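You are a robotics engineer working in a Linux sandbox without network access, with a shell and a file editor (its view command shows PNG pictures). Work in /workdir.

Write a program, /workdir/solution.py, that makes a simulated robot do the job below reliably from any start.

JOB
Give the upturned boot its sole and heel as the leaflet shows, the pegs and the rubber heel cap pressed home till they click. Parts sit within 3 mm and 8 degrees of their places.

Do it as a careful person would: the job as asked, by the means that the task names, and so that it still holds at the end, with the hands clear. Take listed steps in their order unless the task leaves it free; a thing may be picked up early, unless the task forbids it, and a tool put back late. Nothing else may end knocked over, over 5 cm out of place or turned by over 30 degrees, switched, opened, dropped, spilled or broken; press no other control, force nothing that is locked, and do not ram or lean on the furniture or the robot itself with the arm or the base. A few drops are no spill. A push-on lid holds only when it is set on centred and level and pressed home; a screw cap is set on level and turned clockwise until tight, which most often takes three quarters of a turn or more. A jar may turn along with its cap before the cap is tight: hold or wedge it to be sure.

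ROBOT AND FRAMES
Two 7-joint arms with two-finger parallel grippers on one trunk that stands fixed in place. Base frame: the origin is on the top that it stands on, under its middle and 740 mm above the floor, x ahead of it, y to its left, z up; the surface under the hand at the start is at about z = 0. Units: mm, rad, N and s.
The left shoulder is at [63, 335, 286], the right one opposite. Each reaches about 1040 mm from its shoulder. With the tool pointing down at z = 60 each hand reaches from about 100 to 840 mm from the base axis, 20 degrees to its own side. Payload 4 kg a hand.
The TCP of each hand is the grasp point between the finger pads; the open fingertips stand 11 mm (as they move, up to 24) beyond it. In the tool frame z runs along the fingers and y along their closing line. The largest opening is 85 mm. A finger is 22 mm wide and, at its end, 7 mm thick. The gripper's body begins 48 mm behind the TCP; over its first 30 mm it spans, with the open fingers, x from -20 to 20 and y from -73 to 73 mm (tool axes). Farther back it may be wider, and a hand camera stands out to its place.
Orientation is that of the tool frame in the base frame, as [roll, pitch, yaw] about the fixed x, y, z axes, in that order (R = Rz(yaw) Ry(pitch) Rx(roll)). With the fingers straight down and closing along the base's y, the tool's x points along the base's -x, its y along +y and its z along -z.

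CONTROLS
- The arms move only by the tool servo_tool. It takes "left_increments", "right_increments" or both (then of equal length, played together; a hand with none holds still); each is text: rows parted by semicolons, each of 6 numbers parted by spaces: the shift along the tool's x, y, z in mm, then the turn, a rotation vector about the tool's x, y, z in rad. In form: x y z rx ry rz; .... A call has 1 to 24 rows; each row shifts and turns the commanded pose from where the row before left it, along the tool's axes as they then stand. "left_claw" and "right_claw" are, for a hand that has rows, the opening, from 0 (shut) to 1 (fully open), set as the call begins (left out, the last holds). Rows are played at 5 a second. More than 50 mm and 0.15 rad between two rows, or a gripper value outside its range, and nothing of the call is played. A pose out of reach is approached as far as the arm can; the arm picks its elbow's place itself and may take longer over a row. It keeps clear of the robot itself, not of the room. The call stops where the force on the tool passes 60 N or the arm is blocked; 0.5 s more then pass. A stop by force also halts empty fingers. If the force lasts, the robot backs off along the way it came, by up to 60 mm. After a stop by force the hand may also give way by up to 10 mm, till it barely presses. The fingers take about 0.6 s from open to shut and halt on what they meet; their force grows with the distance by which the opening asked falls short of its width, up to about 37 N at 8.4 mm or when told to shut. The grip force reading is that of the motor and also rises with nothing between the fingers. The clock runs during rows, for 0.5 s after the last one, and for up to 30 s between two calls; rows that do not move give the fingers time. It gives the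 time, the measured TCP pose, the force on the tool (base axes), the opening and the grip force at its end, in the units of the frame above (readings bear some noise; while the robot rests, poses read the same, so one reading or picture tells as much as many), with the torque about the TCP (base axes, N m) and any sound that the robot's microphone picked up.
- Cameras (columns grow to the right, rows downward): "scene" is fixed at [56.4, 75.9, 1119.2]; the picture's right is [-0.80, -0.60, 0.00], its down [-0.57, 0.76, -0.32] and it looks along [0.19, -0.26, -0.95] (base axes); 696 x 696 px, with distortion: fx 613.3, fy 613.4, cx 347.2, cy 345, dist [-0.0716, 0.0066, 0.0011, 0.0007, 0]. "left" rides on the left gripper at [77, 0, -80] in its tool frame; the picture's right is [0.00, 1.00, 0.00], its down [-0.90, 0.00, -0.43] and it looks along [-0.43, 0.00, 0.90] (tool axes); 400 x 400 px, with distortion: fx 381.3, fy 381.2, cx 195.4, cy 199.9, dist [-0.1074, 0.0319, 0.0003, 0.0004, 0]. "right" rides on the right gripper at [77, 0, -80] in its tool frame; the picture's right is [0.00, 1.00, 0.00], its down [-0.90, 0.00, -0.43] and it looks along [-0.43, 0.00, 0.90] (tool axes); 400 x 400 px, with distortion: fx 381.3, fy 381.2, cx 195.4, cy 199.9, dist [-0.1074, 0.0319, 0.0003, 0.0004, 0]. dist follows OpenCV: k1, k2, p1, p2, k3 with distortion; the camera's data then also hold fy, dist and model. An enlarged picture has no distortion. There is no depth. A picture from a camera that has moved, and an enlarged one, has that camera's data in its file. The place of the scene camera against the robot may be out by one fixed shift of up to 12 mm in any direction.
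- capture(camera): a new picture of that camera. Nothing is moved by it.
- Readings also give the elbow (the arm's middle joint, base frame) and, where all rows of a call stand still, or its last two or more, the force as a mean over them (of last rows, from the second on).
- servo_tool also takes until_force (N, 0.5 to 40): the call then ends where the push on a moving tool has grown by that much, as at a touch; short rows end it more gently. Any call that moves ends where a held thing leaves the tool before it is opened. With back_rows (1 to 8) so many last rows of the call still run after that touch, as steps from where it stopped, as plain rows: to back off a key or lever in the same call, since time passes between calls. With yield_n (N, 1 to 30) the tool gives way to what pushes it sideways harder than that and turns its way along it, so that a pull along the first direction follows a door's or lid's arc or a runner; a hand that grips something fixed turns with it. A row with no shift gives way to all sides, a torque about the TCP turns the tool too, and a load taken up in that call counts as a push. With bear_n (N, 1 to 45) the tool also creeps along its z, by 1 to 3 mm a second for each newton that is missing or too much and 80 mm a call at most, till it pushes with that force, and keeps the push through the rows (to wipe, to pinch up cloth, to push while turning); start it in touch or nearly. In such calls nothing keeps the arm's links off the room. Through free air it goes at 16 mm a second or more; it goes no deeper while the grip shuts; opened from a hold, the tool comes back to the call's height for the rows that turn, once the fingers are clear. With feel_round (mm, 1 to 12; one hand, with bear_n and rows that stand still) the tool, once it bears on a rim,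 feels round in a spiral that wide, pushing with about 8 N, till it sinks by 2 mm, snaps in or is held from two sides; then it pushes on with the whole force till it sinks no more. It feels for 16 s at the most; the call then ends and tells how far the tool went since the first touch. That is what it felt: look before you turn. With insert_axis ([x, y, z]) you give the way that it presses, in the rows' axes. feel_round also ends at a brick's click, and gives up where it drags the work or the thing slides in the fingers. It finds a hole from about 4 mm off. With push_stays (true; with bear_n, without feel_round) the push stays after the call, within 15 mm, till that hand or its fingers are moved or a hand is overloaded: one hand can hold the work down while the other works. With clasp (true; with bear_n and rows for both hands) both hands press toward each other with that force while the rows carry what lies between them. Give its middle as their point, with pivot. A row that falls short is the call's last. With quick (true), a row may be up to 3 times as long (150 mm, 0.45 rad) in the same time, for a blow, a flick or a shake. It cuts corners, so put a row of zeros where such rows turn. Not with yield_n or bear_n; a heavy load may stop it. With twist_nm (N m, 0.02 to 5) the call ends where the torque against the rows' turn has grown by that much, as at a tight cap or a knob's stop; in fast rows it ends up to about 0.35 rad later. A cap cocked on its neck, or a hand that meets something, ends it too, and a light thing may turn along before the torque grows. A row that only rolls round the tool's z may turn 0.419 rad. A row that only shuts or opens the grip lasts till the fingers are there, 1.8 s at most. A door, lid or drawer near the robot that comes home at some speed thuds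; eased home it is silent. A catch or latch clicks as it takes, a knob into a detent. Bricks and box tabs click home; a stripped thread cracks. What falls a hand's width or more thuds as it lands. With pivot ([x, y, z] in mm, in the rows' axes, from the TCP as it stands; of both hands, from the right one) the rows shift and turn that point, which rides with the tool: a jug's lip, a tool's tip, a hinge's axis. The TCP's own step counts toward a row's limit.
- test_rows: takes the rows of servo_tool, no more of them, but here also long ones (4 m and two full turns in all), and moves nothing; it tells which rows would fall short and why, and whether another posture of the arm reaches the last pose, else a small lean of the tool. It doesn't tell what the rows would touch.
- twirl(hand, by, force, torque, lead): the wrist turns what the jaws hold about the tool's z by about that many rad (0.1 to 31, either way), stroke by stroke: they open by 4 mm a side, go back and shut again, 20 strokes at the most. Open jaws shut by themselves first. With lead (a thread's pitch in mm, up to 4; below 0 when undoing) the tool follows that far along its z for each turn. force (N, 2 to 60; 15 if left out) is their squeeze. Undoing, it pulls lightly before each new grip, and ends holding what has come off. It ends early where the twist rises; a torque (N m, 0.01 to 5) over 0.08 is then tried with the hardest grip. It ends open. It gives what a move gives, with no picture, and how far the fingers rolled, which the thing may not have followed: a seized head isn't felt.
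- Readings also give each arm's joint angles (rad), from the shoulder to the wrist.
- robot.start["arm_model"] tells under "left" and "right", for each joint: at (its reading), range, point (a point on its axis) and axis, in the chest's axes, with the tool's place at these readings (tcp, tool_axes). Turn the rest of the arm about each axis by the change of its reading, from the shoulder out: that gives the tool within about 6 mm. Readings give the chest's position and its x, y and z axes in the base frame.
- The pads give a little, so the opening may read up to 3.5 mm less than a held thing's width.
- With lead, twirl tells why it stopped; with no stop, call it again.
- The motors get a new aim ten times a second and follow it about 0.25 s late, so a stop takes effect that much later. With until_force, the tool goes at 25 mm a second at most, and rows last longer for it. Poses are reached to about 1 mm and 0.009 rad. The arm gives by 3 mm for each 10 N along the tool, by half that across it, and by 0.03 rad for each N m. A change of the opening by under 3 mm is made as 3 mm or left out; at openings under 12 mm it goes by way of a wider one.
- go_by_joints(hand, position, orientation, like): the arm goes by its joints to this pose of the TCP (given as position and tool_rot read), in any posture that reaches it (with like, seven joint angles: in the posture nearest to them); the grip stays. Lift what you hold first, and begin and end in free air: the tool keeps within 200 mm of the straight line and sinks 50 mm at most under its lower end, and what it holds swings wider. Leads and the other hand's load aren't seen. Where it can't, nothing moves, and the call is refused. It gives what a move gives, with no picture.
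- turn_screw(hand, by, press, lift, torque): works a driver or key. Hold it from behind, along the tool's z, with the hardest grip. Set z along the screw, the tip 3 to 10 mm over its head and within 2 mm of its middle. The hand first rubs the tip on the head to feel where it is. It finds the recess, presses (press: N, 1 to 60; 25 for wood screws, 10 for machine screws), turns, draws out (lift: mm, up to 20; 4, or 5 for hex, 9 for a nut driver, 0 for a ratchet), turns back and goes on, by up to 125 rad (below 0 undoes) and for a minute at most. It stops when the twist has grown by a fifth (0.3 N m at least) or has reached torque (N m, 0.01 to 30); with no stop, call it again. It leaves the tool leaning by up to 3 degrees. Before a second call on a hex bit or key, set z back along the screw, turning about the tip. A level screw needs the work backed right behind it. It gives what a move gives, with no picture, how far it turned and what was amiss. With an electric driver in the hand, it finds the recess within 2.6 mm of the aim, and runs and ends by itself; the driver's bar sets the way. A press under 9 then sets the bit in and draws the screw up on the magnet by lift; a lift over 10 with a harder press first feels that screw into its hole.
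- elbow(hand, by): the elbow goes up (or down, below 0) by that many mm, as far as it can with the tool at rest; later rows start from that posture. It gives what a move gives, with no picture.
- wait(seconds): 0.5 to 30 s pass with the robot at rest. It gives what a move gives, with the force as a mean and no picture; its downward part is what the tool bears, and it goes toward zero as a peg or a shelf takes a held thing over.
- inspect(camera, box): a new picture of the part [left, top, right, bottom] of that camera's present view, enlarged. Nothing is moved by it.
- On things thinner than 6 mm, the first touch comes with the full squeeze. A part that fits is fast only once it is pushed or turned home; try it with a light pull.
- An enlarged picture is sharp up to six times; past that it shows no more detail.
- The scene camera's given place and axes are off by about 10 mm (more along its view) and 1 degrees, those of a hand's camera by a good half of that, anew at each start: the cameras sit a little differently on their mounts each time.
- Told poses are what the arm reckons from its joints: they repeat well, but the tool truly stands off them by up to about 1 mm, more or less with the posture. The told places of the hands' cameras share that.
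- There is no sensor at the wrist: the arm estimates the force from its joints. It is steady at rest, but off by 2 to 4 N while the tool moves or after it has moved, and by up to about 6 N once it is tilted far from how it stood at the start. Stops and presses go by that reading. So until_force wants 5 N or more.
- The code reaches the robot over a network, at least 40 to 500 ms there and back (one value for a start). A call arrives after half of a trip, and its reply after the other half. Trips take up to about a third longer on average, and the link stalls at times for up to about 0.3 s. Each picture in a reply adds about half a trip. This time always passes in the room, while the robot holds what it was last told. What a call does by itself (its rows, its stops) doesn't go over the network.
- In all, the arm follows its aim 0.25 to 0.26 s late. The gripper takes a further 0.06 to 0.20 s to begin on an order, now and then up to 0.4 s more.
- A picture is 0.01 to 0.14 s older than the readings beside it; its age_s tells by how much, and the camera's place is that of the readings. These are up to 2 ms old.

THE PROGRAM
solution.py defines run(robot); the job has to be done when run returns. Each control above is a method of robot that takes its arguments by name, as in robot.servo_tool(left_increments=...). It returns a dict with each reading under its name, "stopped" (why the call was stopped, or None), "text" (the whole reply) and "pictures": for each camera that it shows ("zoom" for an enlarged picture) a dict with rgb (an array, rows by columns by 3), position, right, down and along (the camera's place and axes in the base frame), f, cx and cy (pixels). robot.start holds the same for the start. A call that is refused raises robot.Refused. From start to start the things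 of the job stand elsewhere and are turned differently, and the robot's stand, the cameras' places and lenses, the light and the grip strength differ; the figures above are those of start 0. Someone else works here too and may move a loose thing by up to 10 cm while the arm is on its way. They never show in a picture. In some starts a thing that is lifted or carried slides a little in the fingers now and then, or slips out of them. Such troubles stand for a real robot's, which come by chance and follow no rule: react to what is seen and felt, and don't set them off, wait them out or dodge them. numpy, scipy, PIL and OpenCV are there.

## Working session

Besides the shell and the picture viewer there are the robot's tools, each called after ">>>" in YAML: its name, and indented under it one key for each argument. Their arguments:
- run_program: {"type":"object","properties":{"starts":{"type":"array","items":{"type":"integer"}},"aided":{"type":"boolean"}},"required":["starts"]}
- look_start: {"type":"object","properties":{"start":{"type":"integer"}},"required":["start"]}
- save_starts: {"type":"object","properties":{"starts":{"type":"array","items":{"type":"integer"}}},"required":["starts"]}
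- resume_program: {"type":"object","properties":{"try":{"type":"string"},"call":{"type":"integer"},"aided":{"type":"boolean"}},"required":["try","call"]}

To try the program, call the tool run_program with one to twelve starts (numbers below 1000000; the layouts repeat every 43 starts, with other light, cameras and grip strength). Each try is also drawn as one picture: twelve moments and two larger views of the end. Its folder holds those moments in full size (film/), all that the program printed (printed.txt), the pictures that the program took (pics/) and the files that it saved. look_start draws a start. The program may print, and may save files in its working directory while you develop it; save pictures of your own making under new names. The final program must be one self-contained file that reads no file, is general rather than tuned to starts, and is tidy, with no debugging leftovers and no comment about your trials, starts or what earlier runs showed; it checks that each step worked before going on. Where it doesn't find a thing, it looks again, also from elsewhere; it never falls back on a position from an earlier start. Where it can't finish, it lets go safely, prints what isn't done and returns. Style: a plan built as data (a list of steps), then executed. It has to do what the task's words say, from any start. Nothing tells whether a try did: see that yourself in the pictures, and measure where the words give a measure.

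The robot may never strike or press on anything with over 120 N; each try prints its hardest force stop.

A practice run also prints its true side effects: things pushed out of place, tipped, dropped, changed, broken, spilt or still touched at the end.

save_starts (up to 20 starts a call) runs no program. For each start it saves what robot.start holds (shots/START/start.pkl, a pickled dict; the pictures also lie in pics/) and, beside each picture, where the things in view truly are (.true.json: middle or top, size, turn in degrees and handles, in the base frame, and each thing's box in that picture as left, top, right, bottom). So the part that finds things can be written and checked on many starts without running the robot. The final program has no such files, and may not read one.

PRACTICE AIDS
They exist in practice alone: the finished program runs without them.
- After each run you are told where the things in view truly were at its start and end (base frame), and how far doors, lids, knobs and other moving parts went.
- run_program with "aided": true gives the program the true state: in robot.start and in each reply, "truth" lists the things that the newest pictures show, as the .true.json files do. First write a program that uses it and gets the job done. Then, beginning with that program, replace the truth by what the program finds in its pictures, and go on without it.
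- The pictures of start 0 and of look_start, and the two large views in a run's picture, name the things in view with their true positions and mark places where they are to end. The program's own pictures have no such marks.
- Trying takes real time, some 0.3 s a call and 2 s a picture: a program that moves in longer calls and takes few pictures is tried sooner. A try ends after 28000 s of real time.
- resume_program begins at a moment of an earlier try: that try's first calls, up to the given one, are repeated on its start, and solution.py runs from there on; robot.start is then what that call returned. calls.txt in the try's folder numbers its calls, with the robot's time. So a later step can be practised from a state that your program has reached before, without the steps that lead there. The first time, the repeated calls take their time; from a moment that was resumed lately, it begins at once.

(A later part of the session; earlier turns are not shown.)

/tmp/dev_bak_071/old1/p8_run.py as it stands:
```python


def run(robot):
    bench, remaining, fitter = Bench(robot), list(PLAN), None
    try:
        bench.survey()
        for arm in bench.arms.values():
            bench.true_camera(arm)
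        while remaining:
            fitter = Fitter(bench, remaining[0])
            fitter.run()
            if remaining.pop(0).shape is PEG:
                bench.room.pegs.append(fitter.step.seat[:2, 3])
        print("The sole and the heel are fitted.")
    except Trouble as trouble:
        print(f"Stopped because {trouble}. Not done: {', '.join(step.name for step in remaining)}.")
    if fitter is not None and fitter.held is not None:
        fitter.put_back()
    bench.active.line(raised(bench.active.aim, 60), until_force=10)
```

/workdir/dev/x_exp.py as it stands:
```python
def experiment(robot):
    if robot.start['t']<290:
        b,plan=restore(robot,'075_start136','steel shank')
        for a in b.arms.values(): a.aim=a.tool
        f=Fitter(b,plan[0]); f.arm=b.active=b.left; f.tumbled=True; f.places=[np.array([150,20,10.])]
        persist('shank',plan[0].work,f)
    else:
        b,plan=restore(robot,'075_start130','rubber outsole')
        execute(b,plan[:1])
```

```bash
cd /workdir; ls; wc -l dev/p*.py; cat build.sh
```

```text
__pycache__
build.sh
dev
log.txt
pics
runs
shots
solution.py
start0
tmp_montage.py
   101 dev/p1_geometry.py
   138 dev/p2_shapes.py
   291 dev/p3_vision.py
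   398 dev/p4_motion.py
   146 dev/p5_job.py
   168 dev/p6_parts.py
   641 dev/p7_steps.py
    51 dev/p8_run.py
  1934 total
#!/bin/sh
# build.sh [final|exp]
cd /workdir
case "$1" in
final) cat dev/p[0-8]_*.py > solution.py;;
drop) cat dev/p[0-8]_*.py dev/x_drop.py dev/x_debug.py > solution.py;;
exp) cat dev/p[0-8]_*.py dev/x_exp.py dev/x_debug.py > solution.py;;
*) cat dev/p[0-8]_*.py dev/x_debug.py > solution.py;;
esac
python3 -m py_compile solution.py && wc -l solution.py
```

```bash
cd /workdir; cat dev/p7_*.py
```

```text
# ------------------------------------------------------------------------------------------------------------- grips

# tool: the tool's pose in the part's frame; squeeze: how far the fingers are sent under the part's width; slant: the
# angle by which one is deeper than the other; skew: the angle by which they have to turn the part as they close.
Grip = namedtuple("Grip", "tool width pitch cost squeeze slant skew", defaults=(20.0, 0.0, 0.0))
PITCHES = (0, 10, -10, 20, -20, 32, -32, 45, 60)
HOVER = 45.0            # how far the hand stands back from a part while it measures it
PLAY = 9.0              # how much wider than a part the fingers open
PAD_HALF_WIDTH = 11.0
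BOARD = 10.5            # height of the boards on the table
SOLE_BALANCE = 82.0     # where a sole balances
FARTHEST_HOLD = 126.0   # from the rear hole, for putting a sole on the pegs
REGRIP = 7.0            # the cost of having to set a part down and take it again
GIVE = 0.8              # how far the arm's aim has to go for each newton of push
SWERVE = 0.33           # how far an arm that pushes down swerves away from its shoulder, for each mm that it gives


def grips_at(site, yaws, width, cost=0.0, pitches=PITCHES):
    """Grips whose fingertips reach down to a site of a part, and no further."""
    grips = []
    for yaw, pitch in product(yaws, pitches):
        shift = PAD_HALF_WIDTH * np.clip(pitch / 25, -1, 1)
        rise = (PAD_HALF_WIDTH - abs(shift)) * abs(np.sin(pitch * DEGREE))
        tool = site @ move(z=rise) @ downward(yaw * DEGREE, pitch * DEGREE) @ move(shift, 0, -fingertip(width))
        grips.append(Grip(tool, width, pitch, cost))
    return grips


def grips_across(shape, x, height, cost=0.0):
    """Grips from side to side of a plate, with the fingertips at a height over its underside.

    Fingertips that slope up toward where the plate widens tend to ride over it, which costs more.
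    """
    rim = shape.points[shape.walls > 0]
    behind, sides, ahead = (rim[np.abs(rim[:, 0] - x - shift) < 0.7 * PAD_HALF_WIDTH, 1] for shift in (-5, 0, 5))
    taper = (np.ptp(ahead) - np.ptp(behind)) / 20
    low, middle, high = shape.arched * arch(x + np.array([-1, 0, 1]) * PAD_HALF_WIDTH)
    site = move(x, (sides.max() + sides.min()) / 2, middle + height, pitch=np.arctan2(low - high, 2 * PAD_HALF_WIDTH))
    return [grip._replace(cost=cost + (grip.pitch and 8 * max(taper * np.cos(yaw * DEGREE) / np.tan(grip.pitch * DEGREE), 0)))
            for yaw in (0, 180) for grip in grips_at(site, [yaw], np.ptp(sides))]


def grips_along(shape, height, cost=0.0):
    """Grips from end to end of a plate."""
    return grips_at(move(shape.middle[0], 0, height), (90, -90), shape.size, cost)


def peg_grips(_, frame):
    """A lying peg is best taken by one end. One that has rolled against something is fetched out as it can be had."""
    def lying(x, y, yaws, width, cost, pitches):
        return grips_at(inverse(LYING) @ move(x, y, -1.5), yaws, width, cost, pitches)

    if frame[2, 2] > 0.7:
        return grips_at(move(z=PEG_LENGTH - 20.5), range(0, 360, 15), 2 * PEG_RADIUS, pitches=PITCHES[:7])
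    grips = [grip for x in (-12, 12, 0) for grip in lying(x, 0, (0, 180), 2 * PEG_RADIUS, 0, PITCHES[:8])]
    grips += [grip for y in (-9.5, 9.5) for grip in lying(0, y, (90, -90), PEG_LENGTH, 0, [0])]
    return grips + lying(0, 0, (90, -90), PEG_LENGTH, 0, PITCHES[1:8])


def shank_grips(shape, _):
    """Where it lies flat, the fingertips ride over its thin plate and hold the rib."""
    return (grips_across(shape, 0, -1) + grips_along(shape, -1, 4)
            + grips_across(shape, -14, -1, 3) + grips_across(shape, 14, -1, 3))


def cork_grips(shape, _):
    return grips_across(shape, 0, 1.2) + grips_along(shape, 1.2)


def sole_grips(shape, _):
    """Best at the heel, with the holes between the fingers; the toe serves only to move the sole elsewhere."""
    sites = ((14, 0), (24, 0.5), (5, 1.5), (42, 3), (60, 4), (82, 4), (112, 4), (135, 6), (148, 9))
    return [grip for x, cost in sites for grip in grips_across(shape, x, -1.5, cost)]


def soft_sole_grips(shape, _):
    """A soft sole is held weakly, so best at its middle; far from there it needs a harder squeeze."""
    offsets = (0, -10, 10, -22, 22, -40, 38, -65, 53, 68)
    return [grip._replace(squeeze=np.clip(abs(x) + 5, 20, 0.7 * grip.width)) for x in offsets
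            for grip in grips_across(shape, SOLE_BALANCE + x, -2.5, abs(x) / 9)]


def forepart_grips(shape, _):
    return grips_across(shape, 112, -2.5)


def heel_grips(shape, _):
    return grips_along(shape, 0.8) + grips_across(shape, 22, 0.8, 4)


def pad_corners(tool, width):
    return apply(tool, list(product((-PAD_HALF_WIDTH, PAD_HALF_WIDTH), (-width / 2, width / 2), [fingertip(width)])))


def release_height(step, tool, width):
    """How far over its seat a part is let go so that the fingertips stay clear; tool is given in the seat's frame."""
    tips = pad_corners(tool, width)
    return max(step.rim + 0.6 - np.min(tips[:, 2] - step.shape.arched * arch(tips[:, 0])), 0)


def taking(bench, step, frame, grip):
    """The tool's pose for a grip on a lying part, lifted where the fingertips would meet the table or the boot."""
    tool = frame @ grip.tool
    if frame[2, 3] > SEAT_HEIGHT - 10 and step.entry > step.rim:
        return raised(tool, release_height(step, inverse(bench.room.boot @ step.seat) @ tool, grip.width))
    return raised(tool, max(-pad_corners(tool, grip.width)[:, 2].min(), 0))


def approach(tool, distance):
    """The pose from which the tool comes down to a low one."""
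    return raised(backed(tool, distance), distance * max(0.9 + tool[2, 2], 0))


def crowding(room, picture, bare, tool, width):
    """A cost for what of a hand would come down low over anything but bare table, which is given as an image."""
    sides = np.outer((1, -1), (width + PLAY) / 2 + np.array([0, 5, 10])).ravel()
    tips = apply(tool, list(product((-10, 0, 10), sides, [fingertip(width)])))
    covered = 1 - picture.sample(bare, (tips * [1, 1, 0] + BOARD * UP)[:, None])[0][:, 0]
    blocked = covered * np.clip((BOARD + 1 - tips[:, 2]) / 5, 0, 1)
    body = placed(tool, hand_balls(width + PLAY)[FINGER_BALLS:])
    low = body[body[:, 2] - body[:, 3] < 0.8 * CLUTTER]
    return 6 * (blocked.max() > 0.7) + 12 * blocked.mean() + 8 * np.any(room.free_space(low) < 20)


def effort(arm, tool, width, lift):
    """A cost for an arm's work at a pose and at the lifted one that it comes from; infinite where it cannot do it.

    It grows with the twist of the joints, and where the arm comes near anything.
    """
    angles = arm.solve(tool) if tool[2, 2] < 0.2 else None
    before = None if angles is None else arm.solve(lift)
    if before is None or np.abs(angles - before).max() > 0.6:
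        return np.inf
    for frame, joints in ((lift, before), (tool, angles)):
        gaps = arm.gaps(arm.balls(joints, width, frame, loaded=False), floor=0, alone=True)
        if gaps[:, PAD_BALLS:].min() < 1.5:
            return np.inf
    return 0.25 * abs(angles[6]) + abs(angles[2]) + abs(angles[4]) + max(25 - gaps[0, FINGER_BALLS:].min(), 0) / 6


def seating(bench, arm, step, held, width):
    """The effort and the pose on the boot, of all that look alike, with which an arm puts a held part most handily."""
    choices = [(np.inf, None)]
    for twin in step.twins:
        seat, grasp = bench.boots[arm.name] @ step.seat @ twin, twin @ inverse(held)
        height, tool = release_height(step, grasp, width), seat @ inverse(held)
        if height <= (0 if step.shape is PEG else step.entry + 2) and pad_corners(grasp, width)[:, 0].mean() < FARTHEST_HOLD:
            choices.append((effort(arm, raised(tool, height), width + PLAY, raised(tool, step.entry + 20)), seat))
    return min(choices, key=first)


def levelled(grip, frame):
    """Where a plate leans from one finger to the other, grips that lean less reach deeper and keep it as it shifts."""
    closing = grip.tool[:3, 1]
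    slope = np.arcsin(frame[2, :3] @ closing)
    if abs(slope) < 4 * DEGREE or grip.width < 30:
        return [grip]
    low = move(*apply(grip.tool, (0, -np.sign(slope) * grip.width / 2, fingertip(grip.width))))
    axis = np.sign(slope) * np.cross(UP, closing)
    return [grip._replace(tool=low @ pose(turn(slant * axis)) @ inverse(low) @ grip.tool, slant=slant, cost=grip.cost + cost)
            for slant, cost in ((abs(slope) / 8, 1.5), (min(abs(slope), 10 * DEGREE), 0))]


def skewed(grip, frame, skew):
    """A grip turned a little about the vertical, which may get the hand into a tight place."""
    tip = move(*apply(grip.tool, fingertip(grip.width) * UP))
    tool = tip @ pose(turn(skew * frame[2, :3])) @ inverse(tip) @ grip.tool
    return grip._replace(tool=tool, skew=skew, cost=grip.cost + REGRIP * bool(skew))


def grip_choices(step, found, frame, skews=(0,)):
    """The grips for a part at a pose, with their costs. One that is upside down is to stick out from a tilted hand."""
    grips = chain.from_iterable(levelled(grip, frame) for grip in step.grips(found.shape, frame))
    for grip in (skewed(grip, frame, skew * DEGREE) for grip, skew in product(grips, skews)):
        reach = apply(inverse(grip.tool), found.shape.inner)[:, 2].max() / found.shape.size
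        yield grip.cost + (abs(grip.pitch) / 8 if found.side > 0 else (60 - grip.pitch) / 4 + 4 * (1 - reach)), grip


def best_grip(bench, step, frame, side, choices, limit=np.inf):
    """Of some (cost, arm, grip), the arm and the grip that suit best for taking a part that lies at a pose, or None.

    It costs more where the part would have to be set down again, to be taken another way.
    """
    best = None
    for cost, arm, grip in sorted(choices, key=first):
        if cost < limit:
            tool = taking(bench, step, frame, grip)
            cost += 1.5 * (arm is not bench.active) + effort(arm, tool, grip.width + PLAY, approach(tool, HOVER))
        if cost < limit and side > 0:
            cost += min(seating(bench, arm, step, inverse(tool) @ frame, grip.width)[0] / 2, REGRIP)
        if cost < limit:
            best, limit = (arm, grip), cost
    return best


# ---------------------------------------------------------------------------------------------------------- handling

MOST_MISSES = 2
DRAG = 45.0
AROUND = np.array([np.zeros(3)] + [turn(number * np.pi / 3 * UP)[0] for number in (0, 3, 1, 4, 2, 5)])
SPOTS = np.array(list(product(np.arange(-200.0, 640, 30), np.arange(-660.0, 680, 30), [0.0])))


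class Fitter:
    """Carries out one step of the plan, and starts over from what it sees wherever something goes amiss."""

    def __init__(self, bench, step):
        self.bench, self.step = bench, step
        self.arm = self.grip = None
        self.found = None       # the part as it was last seen lying
        self.held = None        # its pose in the hand, while it is held
        self.misses = 0         # how often it has been brought to the boot since it was taken
        self.places = []        # where to look for it first
        self.mistakes = []      # where it was seen, but not at a closer look
        self.downhill = None    # the way in which it sloped against its seat when it was last checked
        self.tumbled = False    # whether it has ever fallen, and may show either side
        self.used = Counter()   # how often each arm has set out to take it with each grip
        self.tried = []         # where the fingertips have been sent to take it, and what it costs to try that again

    def fit_part(self):
        """Takes the step as far as it goes in one handling of the part. Tells whether it is done."""
        step = self.step
        self.recover()
        if self.held is None:
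            if self.arm is not None and step.push and (self.arm.clicked or self.hole_filled() and self.press()):
                return True
            found = locate(self.bench, step.shape, self.places, self.mistakes)
            if self.tumbled and found.pictures:
                found = with_side(second_look(self.bench.active, found))
            self.found = found
            self.places = [apply(found.pose, found.shape.middle)]
            if found.side > 0 and not step.push and self.is_there():
                return True
            self.pick()
        seat = self.bring()
        if seat is None:
            self.set_down()
            return False
        step.lower(self, seat)
        self.places = [apply(seat, step.shape.middle)]
        self.let_go(raised(self.arm.aim, HOVER))
        return (self.arm.clicked or self.press()) if step.push else (self.check() or self.settle())

    def recover(self):
        """After a setback: finds out whether the part is still held, and takes the hand up into free air."""
        arm = self.arm
        if arm is None:
            return
        self.bench.unseen = TABLE_GRID
        if self.held is not None:
            arm.call("wait", seconds=1)
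            if not self.is_gripped():
                below = apply(arm.tool @ self.held, self.step.shape.middle) * [1, 1, 0] + 10 * UP
                self.held, arm.load, self.tumbled = None, NO_BALLS, True
                boot = apply(self.bench.room.boot, (65, 0, 12))
                self.places = [boot, below][::1 if length((below - boot)[:2]) < 70 else -1]
        balls = arm.balls(arm.angles, arm.width)
        if arm.gaps(balls).min() < min(arm.gaps(balls + [0, 0, 35, 0]).min(), 5):
            arm.line(raised(arm.aim, 35), 6, until_force=15)

    def is_gripped(self):
        return self.arm.grip_force > 2 and 2.5 < self.arm.width < self.grip.width + 4

    def is_squashed(self):
        return self.step.shape is OUTSOLE and self.is_gripped() and self.arm.width < self.grip.width - 12

    def is_there(self):
        """Whether the part that has just been found is on its seat already, as a slanting look from close by tells."""
        middle = apply(self.bench.room.boot @ self.step.seat, self.step.shape.middle)
        if length((self.places[0] - middle) * [1, 1, 0.4]) > 7:
            return False
        self.arm = self.bench.active
        return self.arm.view(middle, 130 + self.step.shape.size / 3, (-10, 0, 10, 55)) and (self.check() or self.settle())

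    def choose_grip(self):
        """The arm and the grip for the part as it lies, or None."""
        found, picture = self.found, self.bench.overviews[-1]
        bare, choices = np.float32(picture.table()), []
        for cost, grip in grip_choices(self.step, found, found.pose, (0, 10, -10)):
            tool = taking(self.bench, self.step, found.pose, grip)
            tips = apply(tool, fingertip(grip.width) * UP)
            cost += sum(more for place, axis, more in self.tried
                        if length(tips - place) < 6 + found.shape.size / 7 and abs(axis @ tool[:3, 1]) > 0.9)
            cost += crowding(self.bench.room, picture, bare, tool, grip.width)
            choices += [(cost + 2 * self.used[arm, grip.tool.tobytes()], arm, grip) for arm in self.bench.arms.values()]
< truncated lines 288-381 >
...haped(*1 + ((arm.width + 0.2) / self.grip.width - 1) * self.held[1, :2] ** 2)
        sighted, tips = inverse(arm.told_mount) @ self.held, move(z=-fingertip(arm.width)) @ self.held @ move(*shape.middle)
        picture = arm.look(corners(shape, arm.tool @ self.held, 12))
        frame = picture.told @ sighted

        def off_the_pads(points):
            x, y, z = np.moveaxis(apply(self.held, points), -1, 0)
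            return (np.abs(x) > PAD_HALF_WIDTH + 2) | (np.abs(y) < arm.width / 2 - 4) | (z > fingertip(arm.width) + 2)

        best = None
        for give in (0, 5, 12):
            if shape is PEG:
                sag = give * np.r_[arm.tool[2, :3] * [1, 0, 1], 0, 0, 0]
                spread, keep = doubt(0.3, 0.3, 0.4, 0.01, 0.01, 0.01) + np.outer(sag, sag), off_the_pads
            else:
                spread, keep = doubt(1 + give, 0.5, 0.6 + 0.6 * give, 0.015, 0.03 + 0.03 * give, 0.009), everywhere
                spread += doubt(0, 0, 20, 1, 0, 0) * self.grip.slant ** 2 + doubt(10, 0, 0, 0, 0, 0.4) * self.grip.skew ** 2
            found = fit(shape, [picture], frame, doubt_at(tips, spread), 3 + give, keep)
            best = found if best is None or found.support > max(best.support + 0.1, 0.5) else best
            if best.support > 0.8:
                break
        self.held = inverse(arm.tool) @ (best.pose if best.support > 0.45 else frame)
        return best.support > 0.45

    def bring(self):
        """Carries the part to over its seat. Gives the seat, or None where the part has to be taken anew."""
        arm, step = self.arm, self.step
        self.misses += 1
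        fit_to_go = (self.measure() or step.shape is PEG) and self.found.side > 0 and self.misses <= MOST_MISSES
        seat = seating(self.bench, arm, step, self.held, arm.width)[1] if fit_to_go else None
        if seat is not None:
            arm.travel(raised(seat @ inverse(self.held), step.entry + 20))
            if not (self.measure() or step.shape is PEG and self.is_gripped()):
                raise Trouble("it was not seen in the hand")
        return seat

    def lay(self, seat, height=0.3):
        """Lets the part down as far as the fingers allow, or to a height over its seat."""
        arm, grasp = self.arm, inverse(self.held)
        if (arm.aim @ self.held)[2, 3] - seat[2, 3] > self.step.entry + 10:
            arm.glide(raised(seat @ grasp, self.step.entry + 4), 6, until_force=8)
        arm.line(raised(seat @ grasp, max(release_height(self.step, grasp, self.grip.width), height)), 1.5, until_force=8)

    def feel_in(self, seat):
        """Tries the pegs in their holes, straight down and then a little to each side. Gives where the part sinks in."""
        arm, step, held = self.arm, self.step, self.held
        for offset in 1.4 * AROUND:
            place = move(*offset) @ seat
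            arm.glide(raised(place @ inverse(self.held), step.entry + 3), 5, until_force=10 + 10 * any(offset))
            arm.line(raised(place @ inverse(self.held), step.entry - 7), 1.5, until_force=8)
            if not self.is_gripped() or step.shape.arched and not self.measure():
                raise Trouble("it was not seen in the hand")
            if seat[2, 3] + step.entry - (arm.tool @ self.held)[2, 3] > (1.6 if step.push else 2.4):
                return place
            if length(gap(held, self.held)[3:]) > 12 * DEGREE:
                break
        raise Trouble("the pegs did not find the holes")

    def thread(self, seat):
        """Slides the part down the pegs.

        A squashed sole's holes do not fit them: it is let go just over them, spreads, sinks, and is then squared up.
        """
        if not self.is_squashed():
            return self.lay(self.feel_in(seat))
        self.lay(seat, self.step.entry + 0.8)
        self.arm.open(FULL_OPENING)
        self.lay(seat)
        self.arm.open(self.grip.width - 2)
        self.step, self.tried = self.step._replace(grips=sole_grips), []

    def push(self, tool, overshoot, give, step, **options):
        """Aims some way under a pose of the tool, and against the swerve of an arm that gives by so much."""
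        inward = unit((self.arm.linkage.shoulder - tool[:3, 3])[:2])
        return self.arm.line(move(*SWERVE * give * inward, -overshoot) @ tool, step, **options)

    def ease_off(self, tool):
        self.arm.line(raised(tool, self.arm.tool[2, 3] - tool[2, 3]), 2, rest=2)

    def bear_down(self, tool, force):
        """Aims ever further under a pose of the tool till the part clicks. Gives the heights over it that were felt."""
        arm, heights = self.arm, []
        for overshoot in np.arange(1, GIVE * force, 2.4):
            give = max(heights[-1] + overshoot, 0) if heights else 0
            if arm.clicked or self.push(tool, overshoot, give, 1.2, until_force=20)["stopped"]:
                break
            heights.append(arm.tool[2, 3] - tool[2, 3])
        return heights

    def plant(self, seat):
        """Drives a peg home with a brisk stroke, which a grip bears better than a slow one. It is held till it clicks."""
        arm, tool = self.arm, self.feel_in(seat) @ inverse(self.held)
        for overshoot in (9, 13):
            if not arm.clicked:
                self.push(tool, overshoot, overshoot, 30, rest=1, quick=True)
        self.ease_off(tool)
        if not arm.clicked:
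            self.misses = MOST_MISSES
            arm.glide(raised(tool, 25), 3)
            raise Trouble("it slid in the fingers and did not click")

    def cap(self, seat):
        """Pushes the cap onto the pegs as hard as the grip bears; the fingertips do the rest once it is let go."""
        tool = self.feel_in(seat) @ inverse(self.held)
        heights = self.bear_down(tool, 17)[:4]
        self.ease_off(tool)
        if not self.arm.clicked and heights and heights[-1] > max(heights[0] - 0.7, 2.5):
            raise Trouble("it did not go onto the pegs")

    def hole_filled(self):
        """Whether the part is a peg, and something is seen in its hole."""
        mouth = self.step.seat @ move(z=PEG_DEPTH)
        arm = self.step.shape is PEG and self.bench.view((self.bench.room.boot @ mouth)[:3, 3], 180)
        self.arm = arm or self.arm
        return bool(arm) and not open_hole(arm.look(), self.bench.boots[arm.name] @ mouth)

    def point_at(self, height):
        """Takes the shut fingertips to over the seat. Gives the tool's pose in which they are at a height over it."""
        arm, step = self.arm, self.step
        site = self.bench.boots[arm.name] @ step.seat @ move(*step.shape.middle[:2], height)
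        tools = [site @ downward(heading(arm.aim) - heading(site) + yaw * DEGREE) @ move(z=-fingertip(0))
                 for yaw in (0, 45, -45, 90, -90, 135, -135, 180)]
        tool = next((tool for tool in tools if effort(arm, tool, 0, raised(tool, HOVER)) < np.inf), tools[0])
        arm.travel(raised(tool, HOVER))
        arm.clicked = False
        arm.glide(raised(tool, step.entry + 6), 8, opening=0, rest=3)
        return tool

    def settle(self):
        """Rubs a part that has caught on the rim of its pocket downhill. Tells whether it then sits in the pocket."""
        if not self.step.rim:
            return False
        arm, tool = self.arm, self.point_at(self.step.rim + 0.3)
        arm.line(tool, 1.5, until_force=15)
        arm.line(move(*8 * self.downhill) @ tool, 1, until_force=15)
        arm.glide(raised(tool, HOVER), 8, opening=FULL_OPENING)
        return self.check(1.35)

    def press(self):
        """Pushes on the part with the shut fingertips, harder and harder till it clicks. Tells whether it is home."""
        arm, step = self.arm, self.step
        tool = self.point_at(step.shape.top)
        heights = self.bear_down(tool, step.push)
        arm.line(raised(tool, HOVER), 8)
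        return arm.clicked or step.shape is PEG and len(heights) > 4 and np.abs(heights).max() < 1.3

    def check(self, leniency=1.0):
        """Tells by a picture whether the part sits where it belongs. A sole may still be turned in its play."""
        shape, seat = self.step.shape, self.bench.boots[self.arm.name] @ self.step.seat
        spread = doubt(1, 1, 0.7 if shape is SHANK else 4, 0.03, 0.03, 0.04)
        found = fit(shape, [self.arm.look(corners(shape, seat, 8))], seat, spread, 3)
        miss = gap(seat @ move(*shape.middle), found.pose @ move(*shape.middle))
        self.downhill = seat[:3, :3] @ unit(np.cross(miss[3:], UP) + 1e-9)
        return (found.support > 0.7 and length(miss[:2]) < (4.5 if shape.arched else 2.3) and -4 < miss[2] < 2.2
                and length(miss[3:]) < leniency * (2.4 if shape is SHANK else 4) * DEGREE)

    def square_up(self):
        """Closes the fingers on the foreparts of both soles, which centres them. Tells whether they lie flush."""
        bench, step = self.bench, self.step
        self.recover()
        arms = sorted(bench.arms.values(), key=lambda arm: arm is not bench.active)
        choices = [(abs(grip.pitch) / 8, grip) for grip in step.grips(step.shape, None)]
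        for arm, (_, grip) in product(arms, sorted(choices, key=first)):
            tool = bench.boots[arm.name] @ step.seat @ grip.tool
            if effort(arm, tool, grip.width + PLAY, raised(tool, HOVER)) < np.inf:
                self.arm, self.grip = arm, grip
                bench.make_way(arm, tool[:3, 3])
                arm.travel(raised(tool, HOVER))
                arm.glide(tool, 5, opening=FULL_OPENING, until_force=8)
                arm.open(grip.width - 2)
                flush = arm.width < grip.width + 1.5
                self.let_go(raised(tool, HOVER))
                return flush
        raise Trouble("no hand can reach them")

    def let_go(self, retreat):
        arm = self.arm
        arm.open(max(arm.width, self.grip.width) + PLAY)
        self.held, arm.load = None, NO_BALLS
        arm.glide(retreat)

    def resting_places(self):
        """The tool's poses for leaving the held part on bare table, the best first: as it was taken or, if it is upside
        down, on its edge and leaning so that it tips over."""
        arm, room, side = self.arm, self.bench.room, self.found.side
        spots = SPOTS[(room.free_space(SPOTS) > 20) & (room.distance(SPOTS + 30 * UP) > 40)]
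        pitches = [(self.grip.pitch, 20 * (side < 0))]
        for pitch in range(-90, 0, 10) if side < 0 else ():
            lean = -(downward(0, pitch * DEGREE) @ self.held)[2, 2]
            pitches += [(pitch, 14 - 12 * lean)] * int(lean > 0.25)
        choices = []
        for (pitch, cost), yaw in product(pitches, np.arange(-6, 6) * np.pi / 6):
            tool = downward(heading(arm.aim) + yaw, pitch * DEGREE)
            balls = placed(tool, np.vstack([hand_balls(self.grip.width + PLAY)[PAD_BALLS:], arm.load]))
            bottoms, part = balls[:, 2] - balls[:, 3], slice(-len(arm.load), None)
            height = max(-bottoms[part].min() - 2, 2.5 - bottoms[:part.start].min(), -pad_corners(tool, arm.width)[:, 2].min())
            normal = (tool @ self.held)[:3, 2] * np.sign((tool @ self.held)[2, 2])
            fallen = balls[part, :3] - np.outer(bottoms[part] - bottoms[part].min(), normal / (1 + normal[2]))
            low, need = np.vstack([balls[bottoms + height < CLUTTER, :3], fallen]), 30 + 20 * (side < 0)
            space = np.minimum(room.free_space(spots[:, None] + low).min(1), need) / need
            costs = (cost + max(bottoms[part].min() + height, 0) / 6 + 0.3 * abs(yaw) - 25 * space
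                     + length(spots - arm.tool[:3, 3]) / 150)
            choices += [(cost, spot_ + height * UP, tool) for cost, spot_ in zip(costs[space > 0], spots[space > 0])]
        return (move(*place) @ tool for _, place, tool in sorted(choices, key=first))

    def set_down(self):
        """Leaves the part where it can be taken well: on bare table or, if it is a peg from the block, in its slot."""
        arm, bench, (shape, _, taken, _, _) = self.arm, self.bench, self.found
        slot = taken @ inverse(self.held)
        slots = [raised(slot, max(PEG_BLOCK.top + 1 - pad_corners(slot, arm.width)[:, 2].min(), 0))]
        for tool in chain(slots * int(shape is PEG and taken[2, 2] > 0.7), self.resting_places()):
            frame = tool @ self.held
            if effort(arm, tool, self.grip.width + PLAY, raised(tool, 60)) == np.inf:
                continue
            tips_over = shape is not PEG and frame[2, 2] < 0
            choices = [(cost, taker, grip) for cost, grip in grip_choices(self.step, self.found, frame)
                       for taker in bench.arms.values()]
            if not tips_over and best_grip(bench, self.step, frame, self.found.side, choices, limit=REGRIP) is None:
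                continue
            bench.make_way(arm, tool[:3, 3])
            if arm.reach(raised(tool, 60)):
                arm.line(tool, 4, until_force=7)
                self.places, self.tried = [apply(frame, shape.middle) * [1, 1, 0] + 10 * UP], []
                return self.let_go(approach(arm.aim, 1.5 * HOVER))
        raise Trouble("there is no place to set it down")


# -------------------------------------------------------------------------------------------------------------- plan

# seat: the part's pose on the boot; twins: the turns that leave it looking the same; grips: gives the ways to take it;
# entry: how far over the seat it first meets the boot; rim: the height of what lies under the fingers; lower: how it is
# let down; push: the most force with which it is then pressed, to make it click; work: one attempt at the step.
Step = namedtuple("Step", "name shape seat twins grips entry rim lower push work", defaults=(0, Fitter.fit_part))
HALF_TURNS = [move(), move(yaw=np.pi)]
PEG_TURNS = [move(yaw=yaw * np.pi / 12) @ end for yaw in range(24) for end in (move(), move(z=PEG_LENGTH, roll=np.pi))]


def peg_step(number):
    return Step(f"peg {number + 1}", PEG, move(*HOLES[number], -PEG_DEPTH), PEG_TURNS, peg_grips, PEG_DEPTH,
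                PEG_DEPTH + 2, Fitter.plant, 22)


def layer_step(name, shape, height):
    grips = sole_grips if shape.arched else heel_grips
    return Step(name, shape, move(z=height), [move()], grips, PEG_TOP - height, 0, Fitter.thread)


PLAN = [
    peg_step(0),
    peg_step(1),
    peg_step(2),
    Step("steel shank", SHANK, move(66.5, 0, arch(66.5), pitch=-RAMP) @ move(z=-6), HALF_TURNS, shank_grips, 8, 6, Fitter.lay),
    Step("cork filler", CORK, move(118, 3.3, arch(118) - 4), HALF_TURNS, cork_grips, 4, 4, Fitter.lay),
    layer_step("leather midsole", MIDSOLE, 0),
    layer_step("rubber outsole", OUTSOLE, 4),
    layer_step("brown heel lift", BROWN_LIFT, 8.5),
    layer_step("cream heel lift", CREAM_LIFT, 12.9),
    layer_step("red heel lift", RED_LIFT, 17.3),
    layer_step("alignment of the soles", MIDSOLE, 0)._replace(grips=forepart_grips, work=Fitter.square_up),
    layer_step("rubber heel cap", CAP, 21.7)._replace(lower=Fitter.cap, push=36),
]
```

```bash
cd /workdir; sed -n 286,384p dev/p7_steps.py; cat dev/p8_run.py
```

```text
            cost += crowding(self.bench.room, picture, bare, tool, grip.width)
            choices += [(cost + 2 * self.used[arm, grip.tool.tobytes()], arm, grip) for arm in self.bench.arms.values()]
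        return best_grip(self.bench, self.step, found.pose, found.side, choices)

    def drag_out(self):
        """Bears on a part that lies awkwardly with the shut fingertips, and drags it toward open table."""
        bench, room, (shape, _, frame, _, _) = self.bench, self.bench.room, self.found
        bench.left.barred, bench.right.barred, self.tried = [], [], []
        points = apply(frame, shape.inner[::3])
        ways = [DRAG * turn(number * np.pi / 6 * UP)[0] for number in range(12)]
        ways = [way for way in ways if room.distance(points + way / 2).min() > min(room.distance(points).min(), 0) - 3]
        ways.sort(key=lambda way: -np.mean(np.minimum(room.free_space(points + way), 25)
                                           + np.minimum(room.distance(points + 2 * way + 100 * UP), 90)))
        sites = [move(*apply(frame, shape.middle + [share * shape.size, 0, 0])) for share in ((0,) if shape is PEG else (0, -0.3, 0.3))]
        for way, site in product(ways[:4], sites):
            tools = [grip.tool for grip in grips_at(site, range(0, 360, 30), 0, pitches=(0, 20, -20, -32, 45, 57))]
            cost, arm, tool = min(((effort(arm, tool, 0, approach(tool, HOVER)) + 4 * tool[2, 2], arm, tool)
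                                   for tool, arm in product(tools, bench.arms.values())), key=first)
            if cost + effort(arm, move(*way) @ tool, 0, approach(move(*way) @ tool, HOVER)) < np.inf:
                self.arm = arm
                bench.make_way(arm, tool[:3, 3])
                arm.open(0)
                arm.travel(approach(tool, HOVER))
                arm.glide(approach(tool, 15), until_force=15)
                arm.line(raised(tool, -12), 2, until_force=8)
                arm.line(move(*way[:2], -4) @ arm.aim, 5, until_force=18)
                arm.line(approach(arm.aim, HOVER))
                self.places.insert(0, self.places[0] + way)
                return

    def pick(self):
        """Measures the part from just above, takes it and lifts it."""
        bench, step, (shape, _, frame, spread, pictures) = self.bench, self.step, self.found
        low = self.places[0][2] < CLUTTER and frame[2, 2] < (0.7 if shape is PEG else 2)
        choice = None if low and sum(cost >= 5 for _, _, cost in self.tried) >= 3 else self.choose_grip()
        if choice is None:
            if low:
                self.drag_out()
            raise Trouble("no hand could take it where it lay")
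        self.arm, self.grip = arm, grip = choice
        arm.clicked = False
        bench.make_way(arm, frame[:3, 3], bench.room.boot[:3, 3])
        tool = taking(bench, step, frame, grip)
        self.tried.append([apply(tool, fingertip(grip.width) * UP), tool[:3, 1], 1.5])
        self.used[arm, grip.tool.tobytes()] += 1
        arm.travel(approach(tool, HOVER))
        arm.open(grip.width + PLAY)
        pictures = pictures + [arm.look(corners(shape, frame, 8))]
        found = fit(shape, pictures, frame, spread, 4, above_block if shape is PEG and frame[2, 2] > 0.7 else everywhere)
        if found.support < 0.5:
            self.mistakes.append(self.places[0])
            raise Trouble("it does not lie where it was seen")
        tool = taking(bench, step, found.pose, grip)
        arm.glide(approach(tool, 24), until_force=15)
        deep = int(grip.slant > 0 or self.tumbled and step.shape in (PEG, SHANK))       # down till the fingertips touch
        arm.line(raised(tool, -4 * deep), 3 - deep, until_force=8)
        if arm.tool[2, 3] - tool[2, 3] > 3 + deep:
            self.tried[-1][2] = 15
            raise Trouble("the fingers met something on their way down")
        arm.open(max(grip.width - grip.squeeze, 0))
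        self.held = inverse(arm.tool) @ found.pose @ grip.tool @ inverse(skewed(grip, found.pose, -grip.skew).tool)
        self.misses, self.found = 0, self.found._replace(pose=found.pose)
        if self.is_squashed() and step.grips is sole_grips:
            self.step, self.tried = step._replace(grips=soft_sole_grips), [[*self.tried[-1][:2], 0]]
            if abs(grip.tool[0, 3] - SOLE_BALANCE) > 12:
                self.let_go(approach(arm.aim, 24))
                raise Trouble("it yields, and has to be taken by its middle")
        self.tried[-1][2] = 5
        if not self.is_gripped():
            self.let_go(approach(arm.aim, 24))
            raise Trouble("the fingers did not close on it")
        arm.load = np.c_[apply(self.held, shape.inner[::4]), np.full(len(shape.inner[::4]), 4)]
        self.lift()
        self.tried[-1][2] = 1.5

    def lift(self):
        """Lifts the part. One that hangs askew on a peg is levelled first, or it would draw the peg out; one that lies
        under the boot is drawn out from there."""
        arm, step, seat = self.arm, self.step, self.bench.boots[self.arm.name] @ self.step.seat
        holes = apply(inverse(seat) @ arm.tool @ self.held, np.c_[HOLES, np.zeros(3)])
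        if step.entry > step.rim and length(holes[:, :2] - HOLES).min() < 2.5 and holes[:, 2].min() < step.entry:
            arm.line(raised(seat, min(holes[:, 2].max(), step.entry + 1)) @ inverse(self.held), 1.5, until_force=7)
        balls = placed(arm.aim, np.vstack([arm.load, hand_balls(arm.width)]))
        ways = 30 * AROUND * (balls[:, 2].min() < CLUTTER) + 45 * UP
        gaps = [min(np.min(self.bench.room.distance(balls[:, :3] + way) - balls[:, 3]), 10) for way in ways]
        top = move(*ways[np.argmax(gaps)]) @ arm.aim
        if length((top - arm.aim)[:2, 3]) > 1:
            arm.glide(raised(arm.aim, 10), 5)
            arm.glide(raised(top, -22), 8, until_force=15)
        arm.glide(top, 8)

    def measure(self):
        """Measures how the part sits in the fingers, where it may have slid or yielded. Tells whether it was seen."""
        arm, shape = self.arm, self.found.shape
        if self.step.shape in (OUTSOLE, CAP) and arm.width < self.grip.width - (2.5 if shape.arched else 1):
            shape = shape.reshaped(*1 + ((arm.width + 0.2) / self.grip.width - 1) * self.held[1, :2] ** 2)
        sighted, tips = inverse(arm.told_mount) @ self.held, move(z=-fingertip(arm.width)) @ self.held @ move(*shape.middle)
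        picture = arm.look(corners(shape, arm.tool @ self.held, 12))
        frame = picture.told @ sighted
ATTEMPTS = 12


def persist(name, attempt, *arguments):
    """Repeats an attempt until it tells of success."""
    for _ in range(ATTEMPTS):
        try:
            if attempt(*arguments):
                return
        except Trouble as trouble:
            print(f"{name}: {trouble}")
    raise Trouble(f"{name} did not succeed")


def prepare(bench):
    persist("the survey of the table", bench.survey)
    for arm in (bench.left, bench.right):
        try:
            persist(f"truing the {arm.name} camera", bench.true_camera, arm)
        except Trouble:
            del bench.arms[arm.name]
            bench.active = arm.other
    if not bench.arms:
        raise Trouble("neither camera could be trued on the boot")


def execute(bench, plan):
    """Carries out the steps in their order. Gives the fitter that was at work last, and the steps that are not done."""
    for number, step in enumerate(plan):
        fitter = Fitter(bench, step)
        try:
            persist(step.name, step.work, fitter)
        except Trouble:
            return fitter, plan[number:]
        if step.shape is PEG:
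            bench.room.pegs.append(step.seat[:2, 3])
    return fitter, []


def run(robot):
    bench, undone = Bench(robot), PLAN
    try:
        prepare(bench)
        fitter, undone = execute(bench, PLAN)
        fitter.recover()
        if fitter.held is not None:
            fitter.set_down()
        bench.active.line(raised(bench.active.aim, 60), until_force=10)
    except Trouble as trouble:
        print(f"Stopped: {trouble}.")
    print(f"Not done: {', '.join(step.name for step in undone)}." if undone else "The sole and the heel are fitted.")
```

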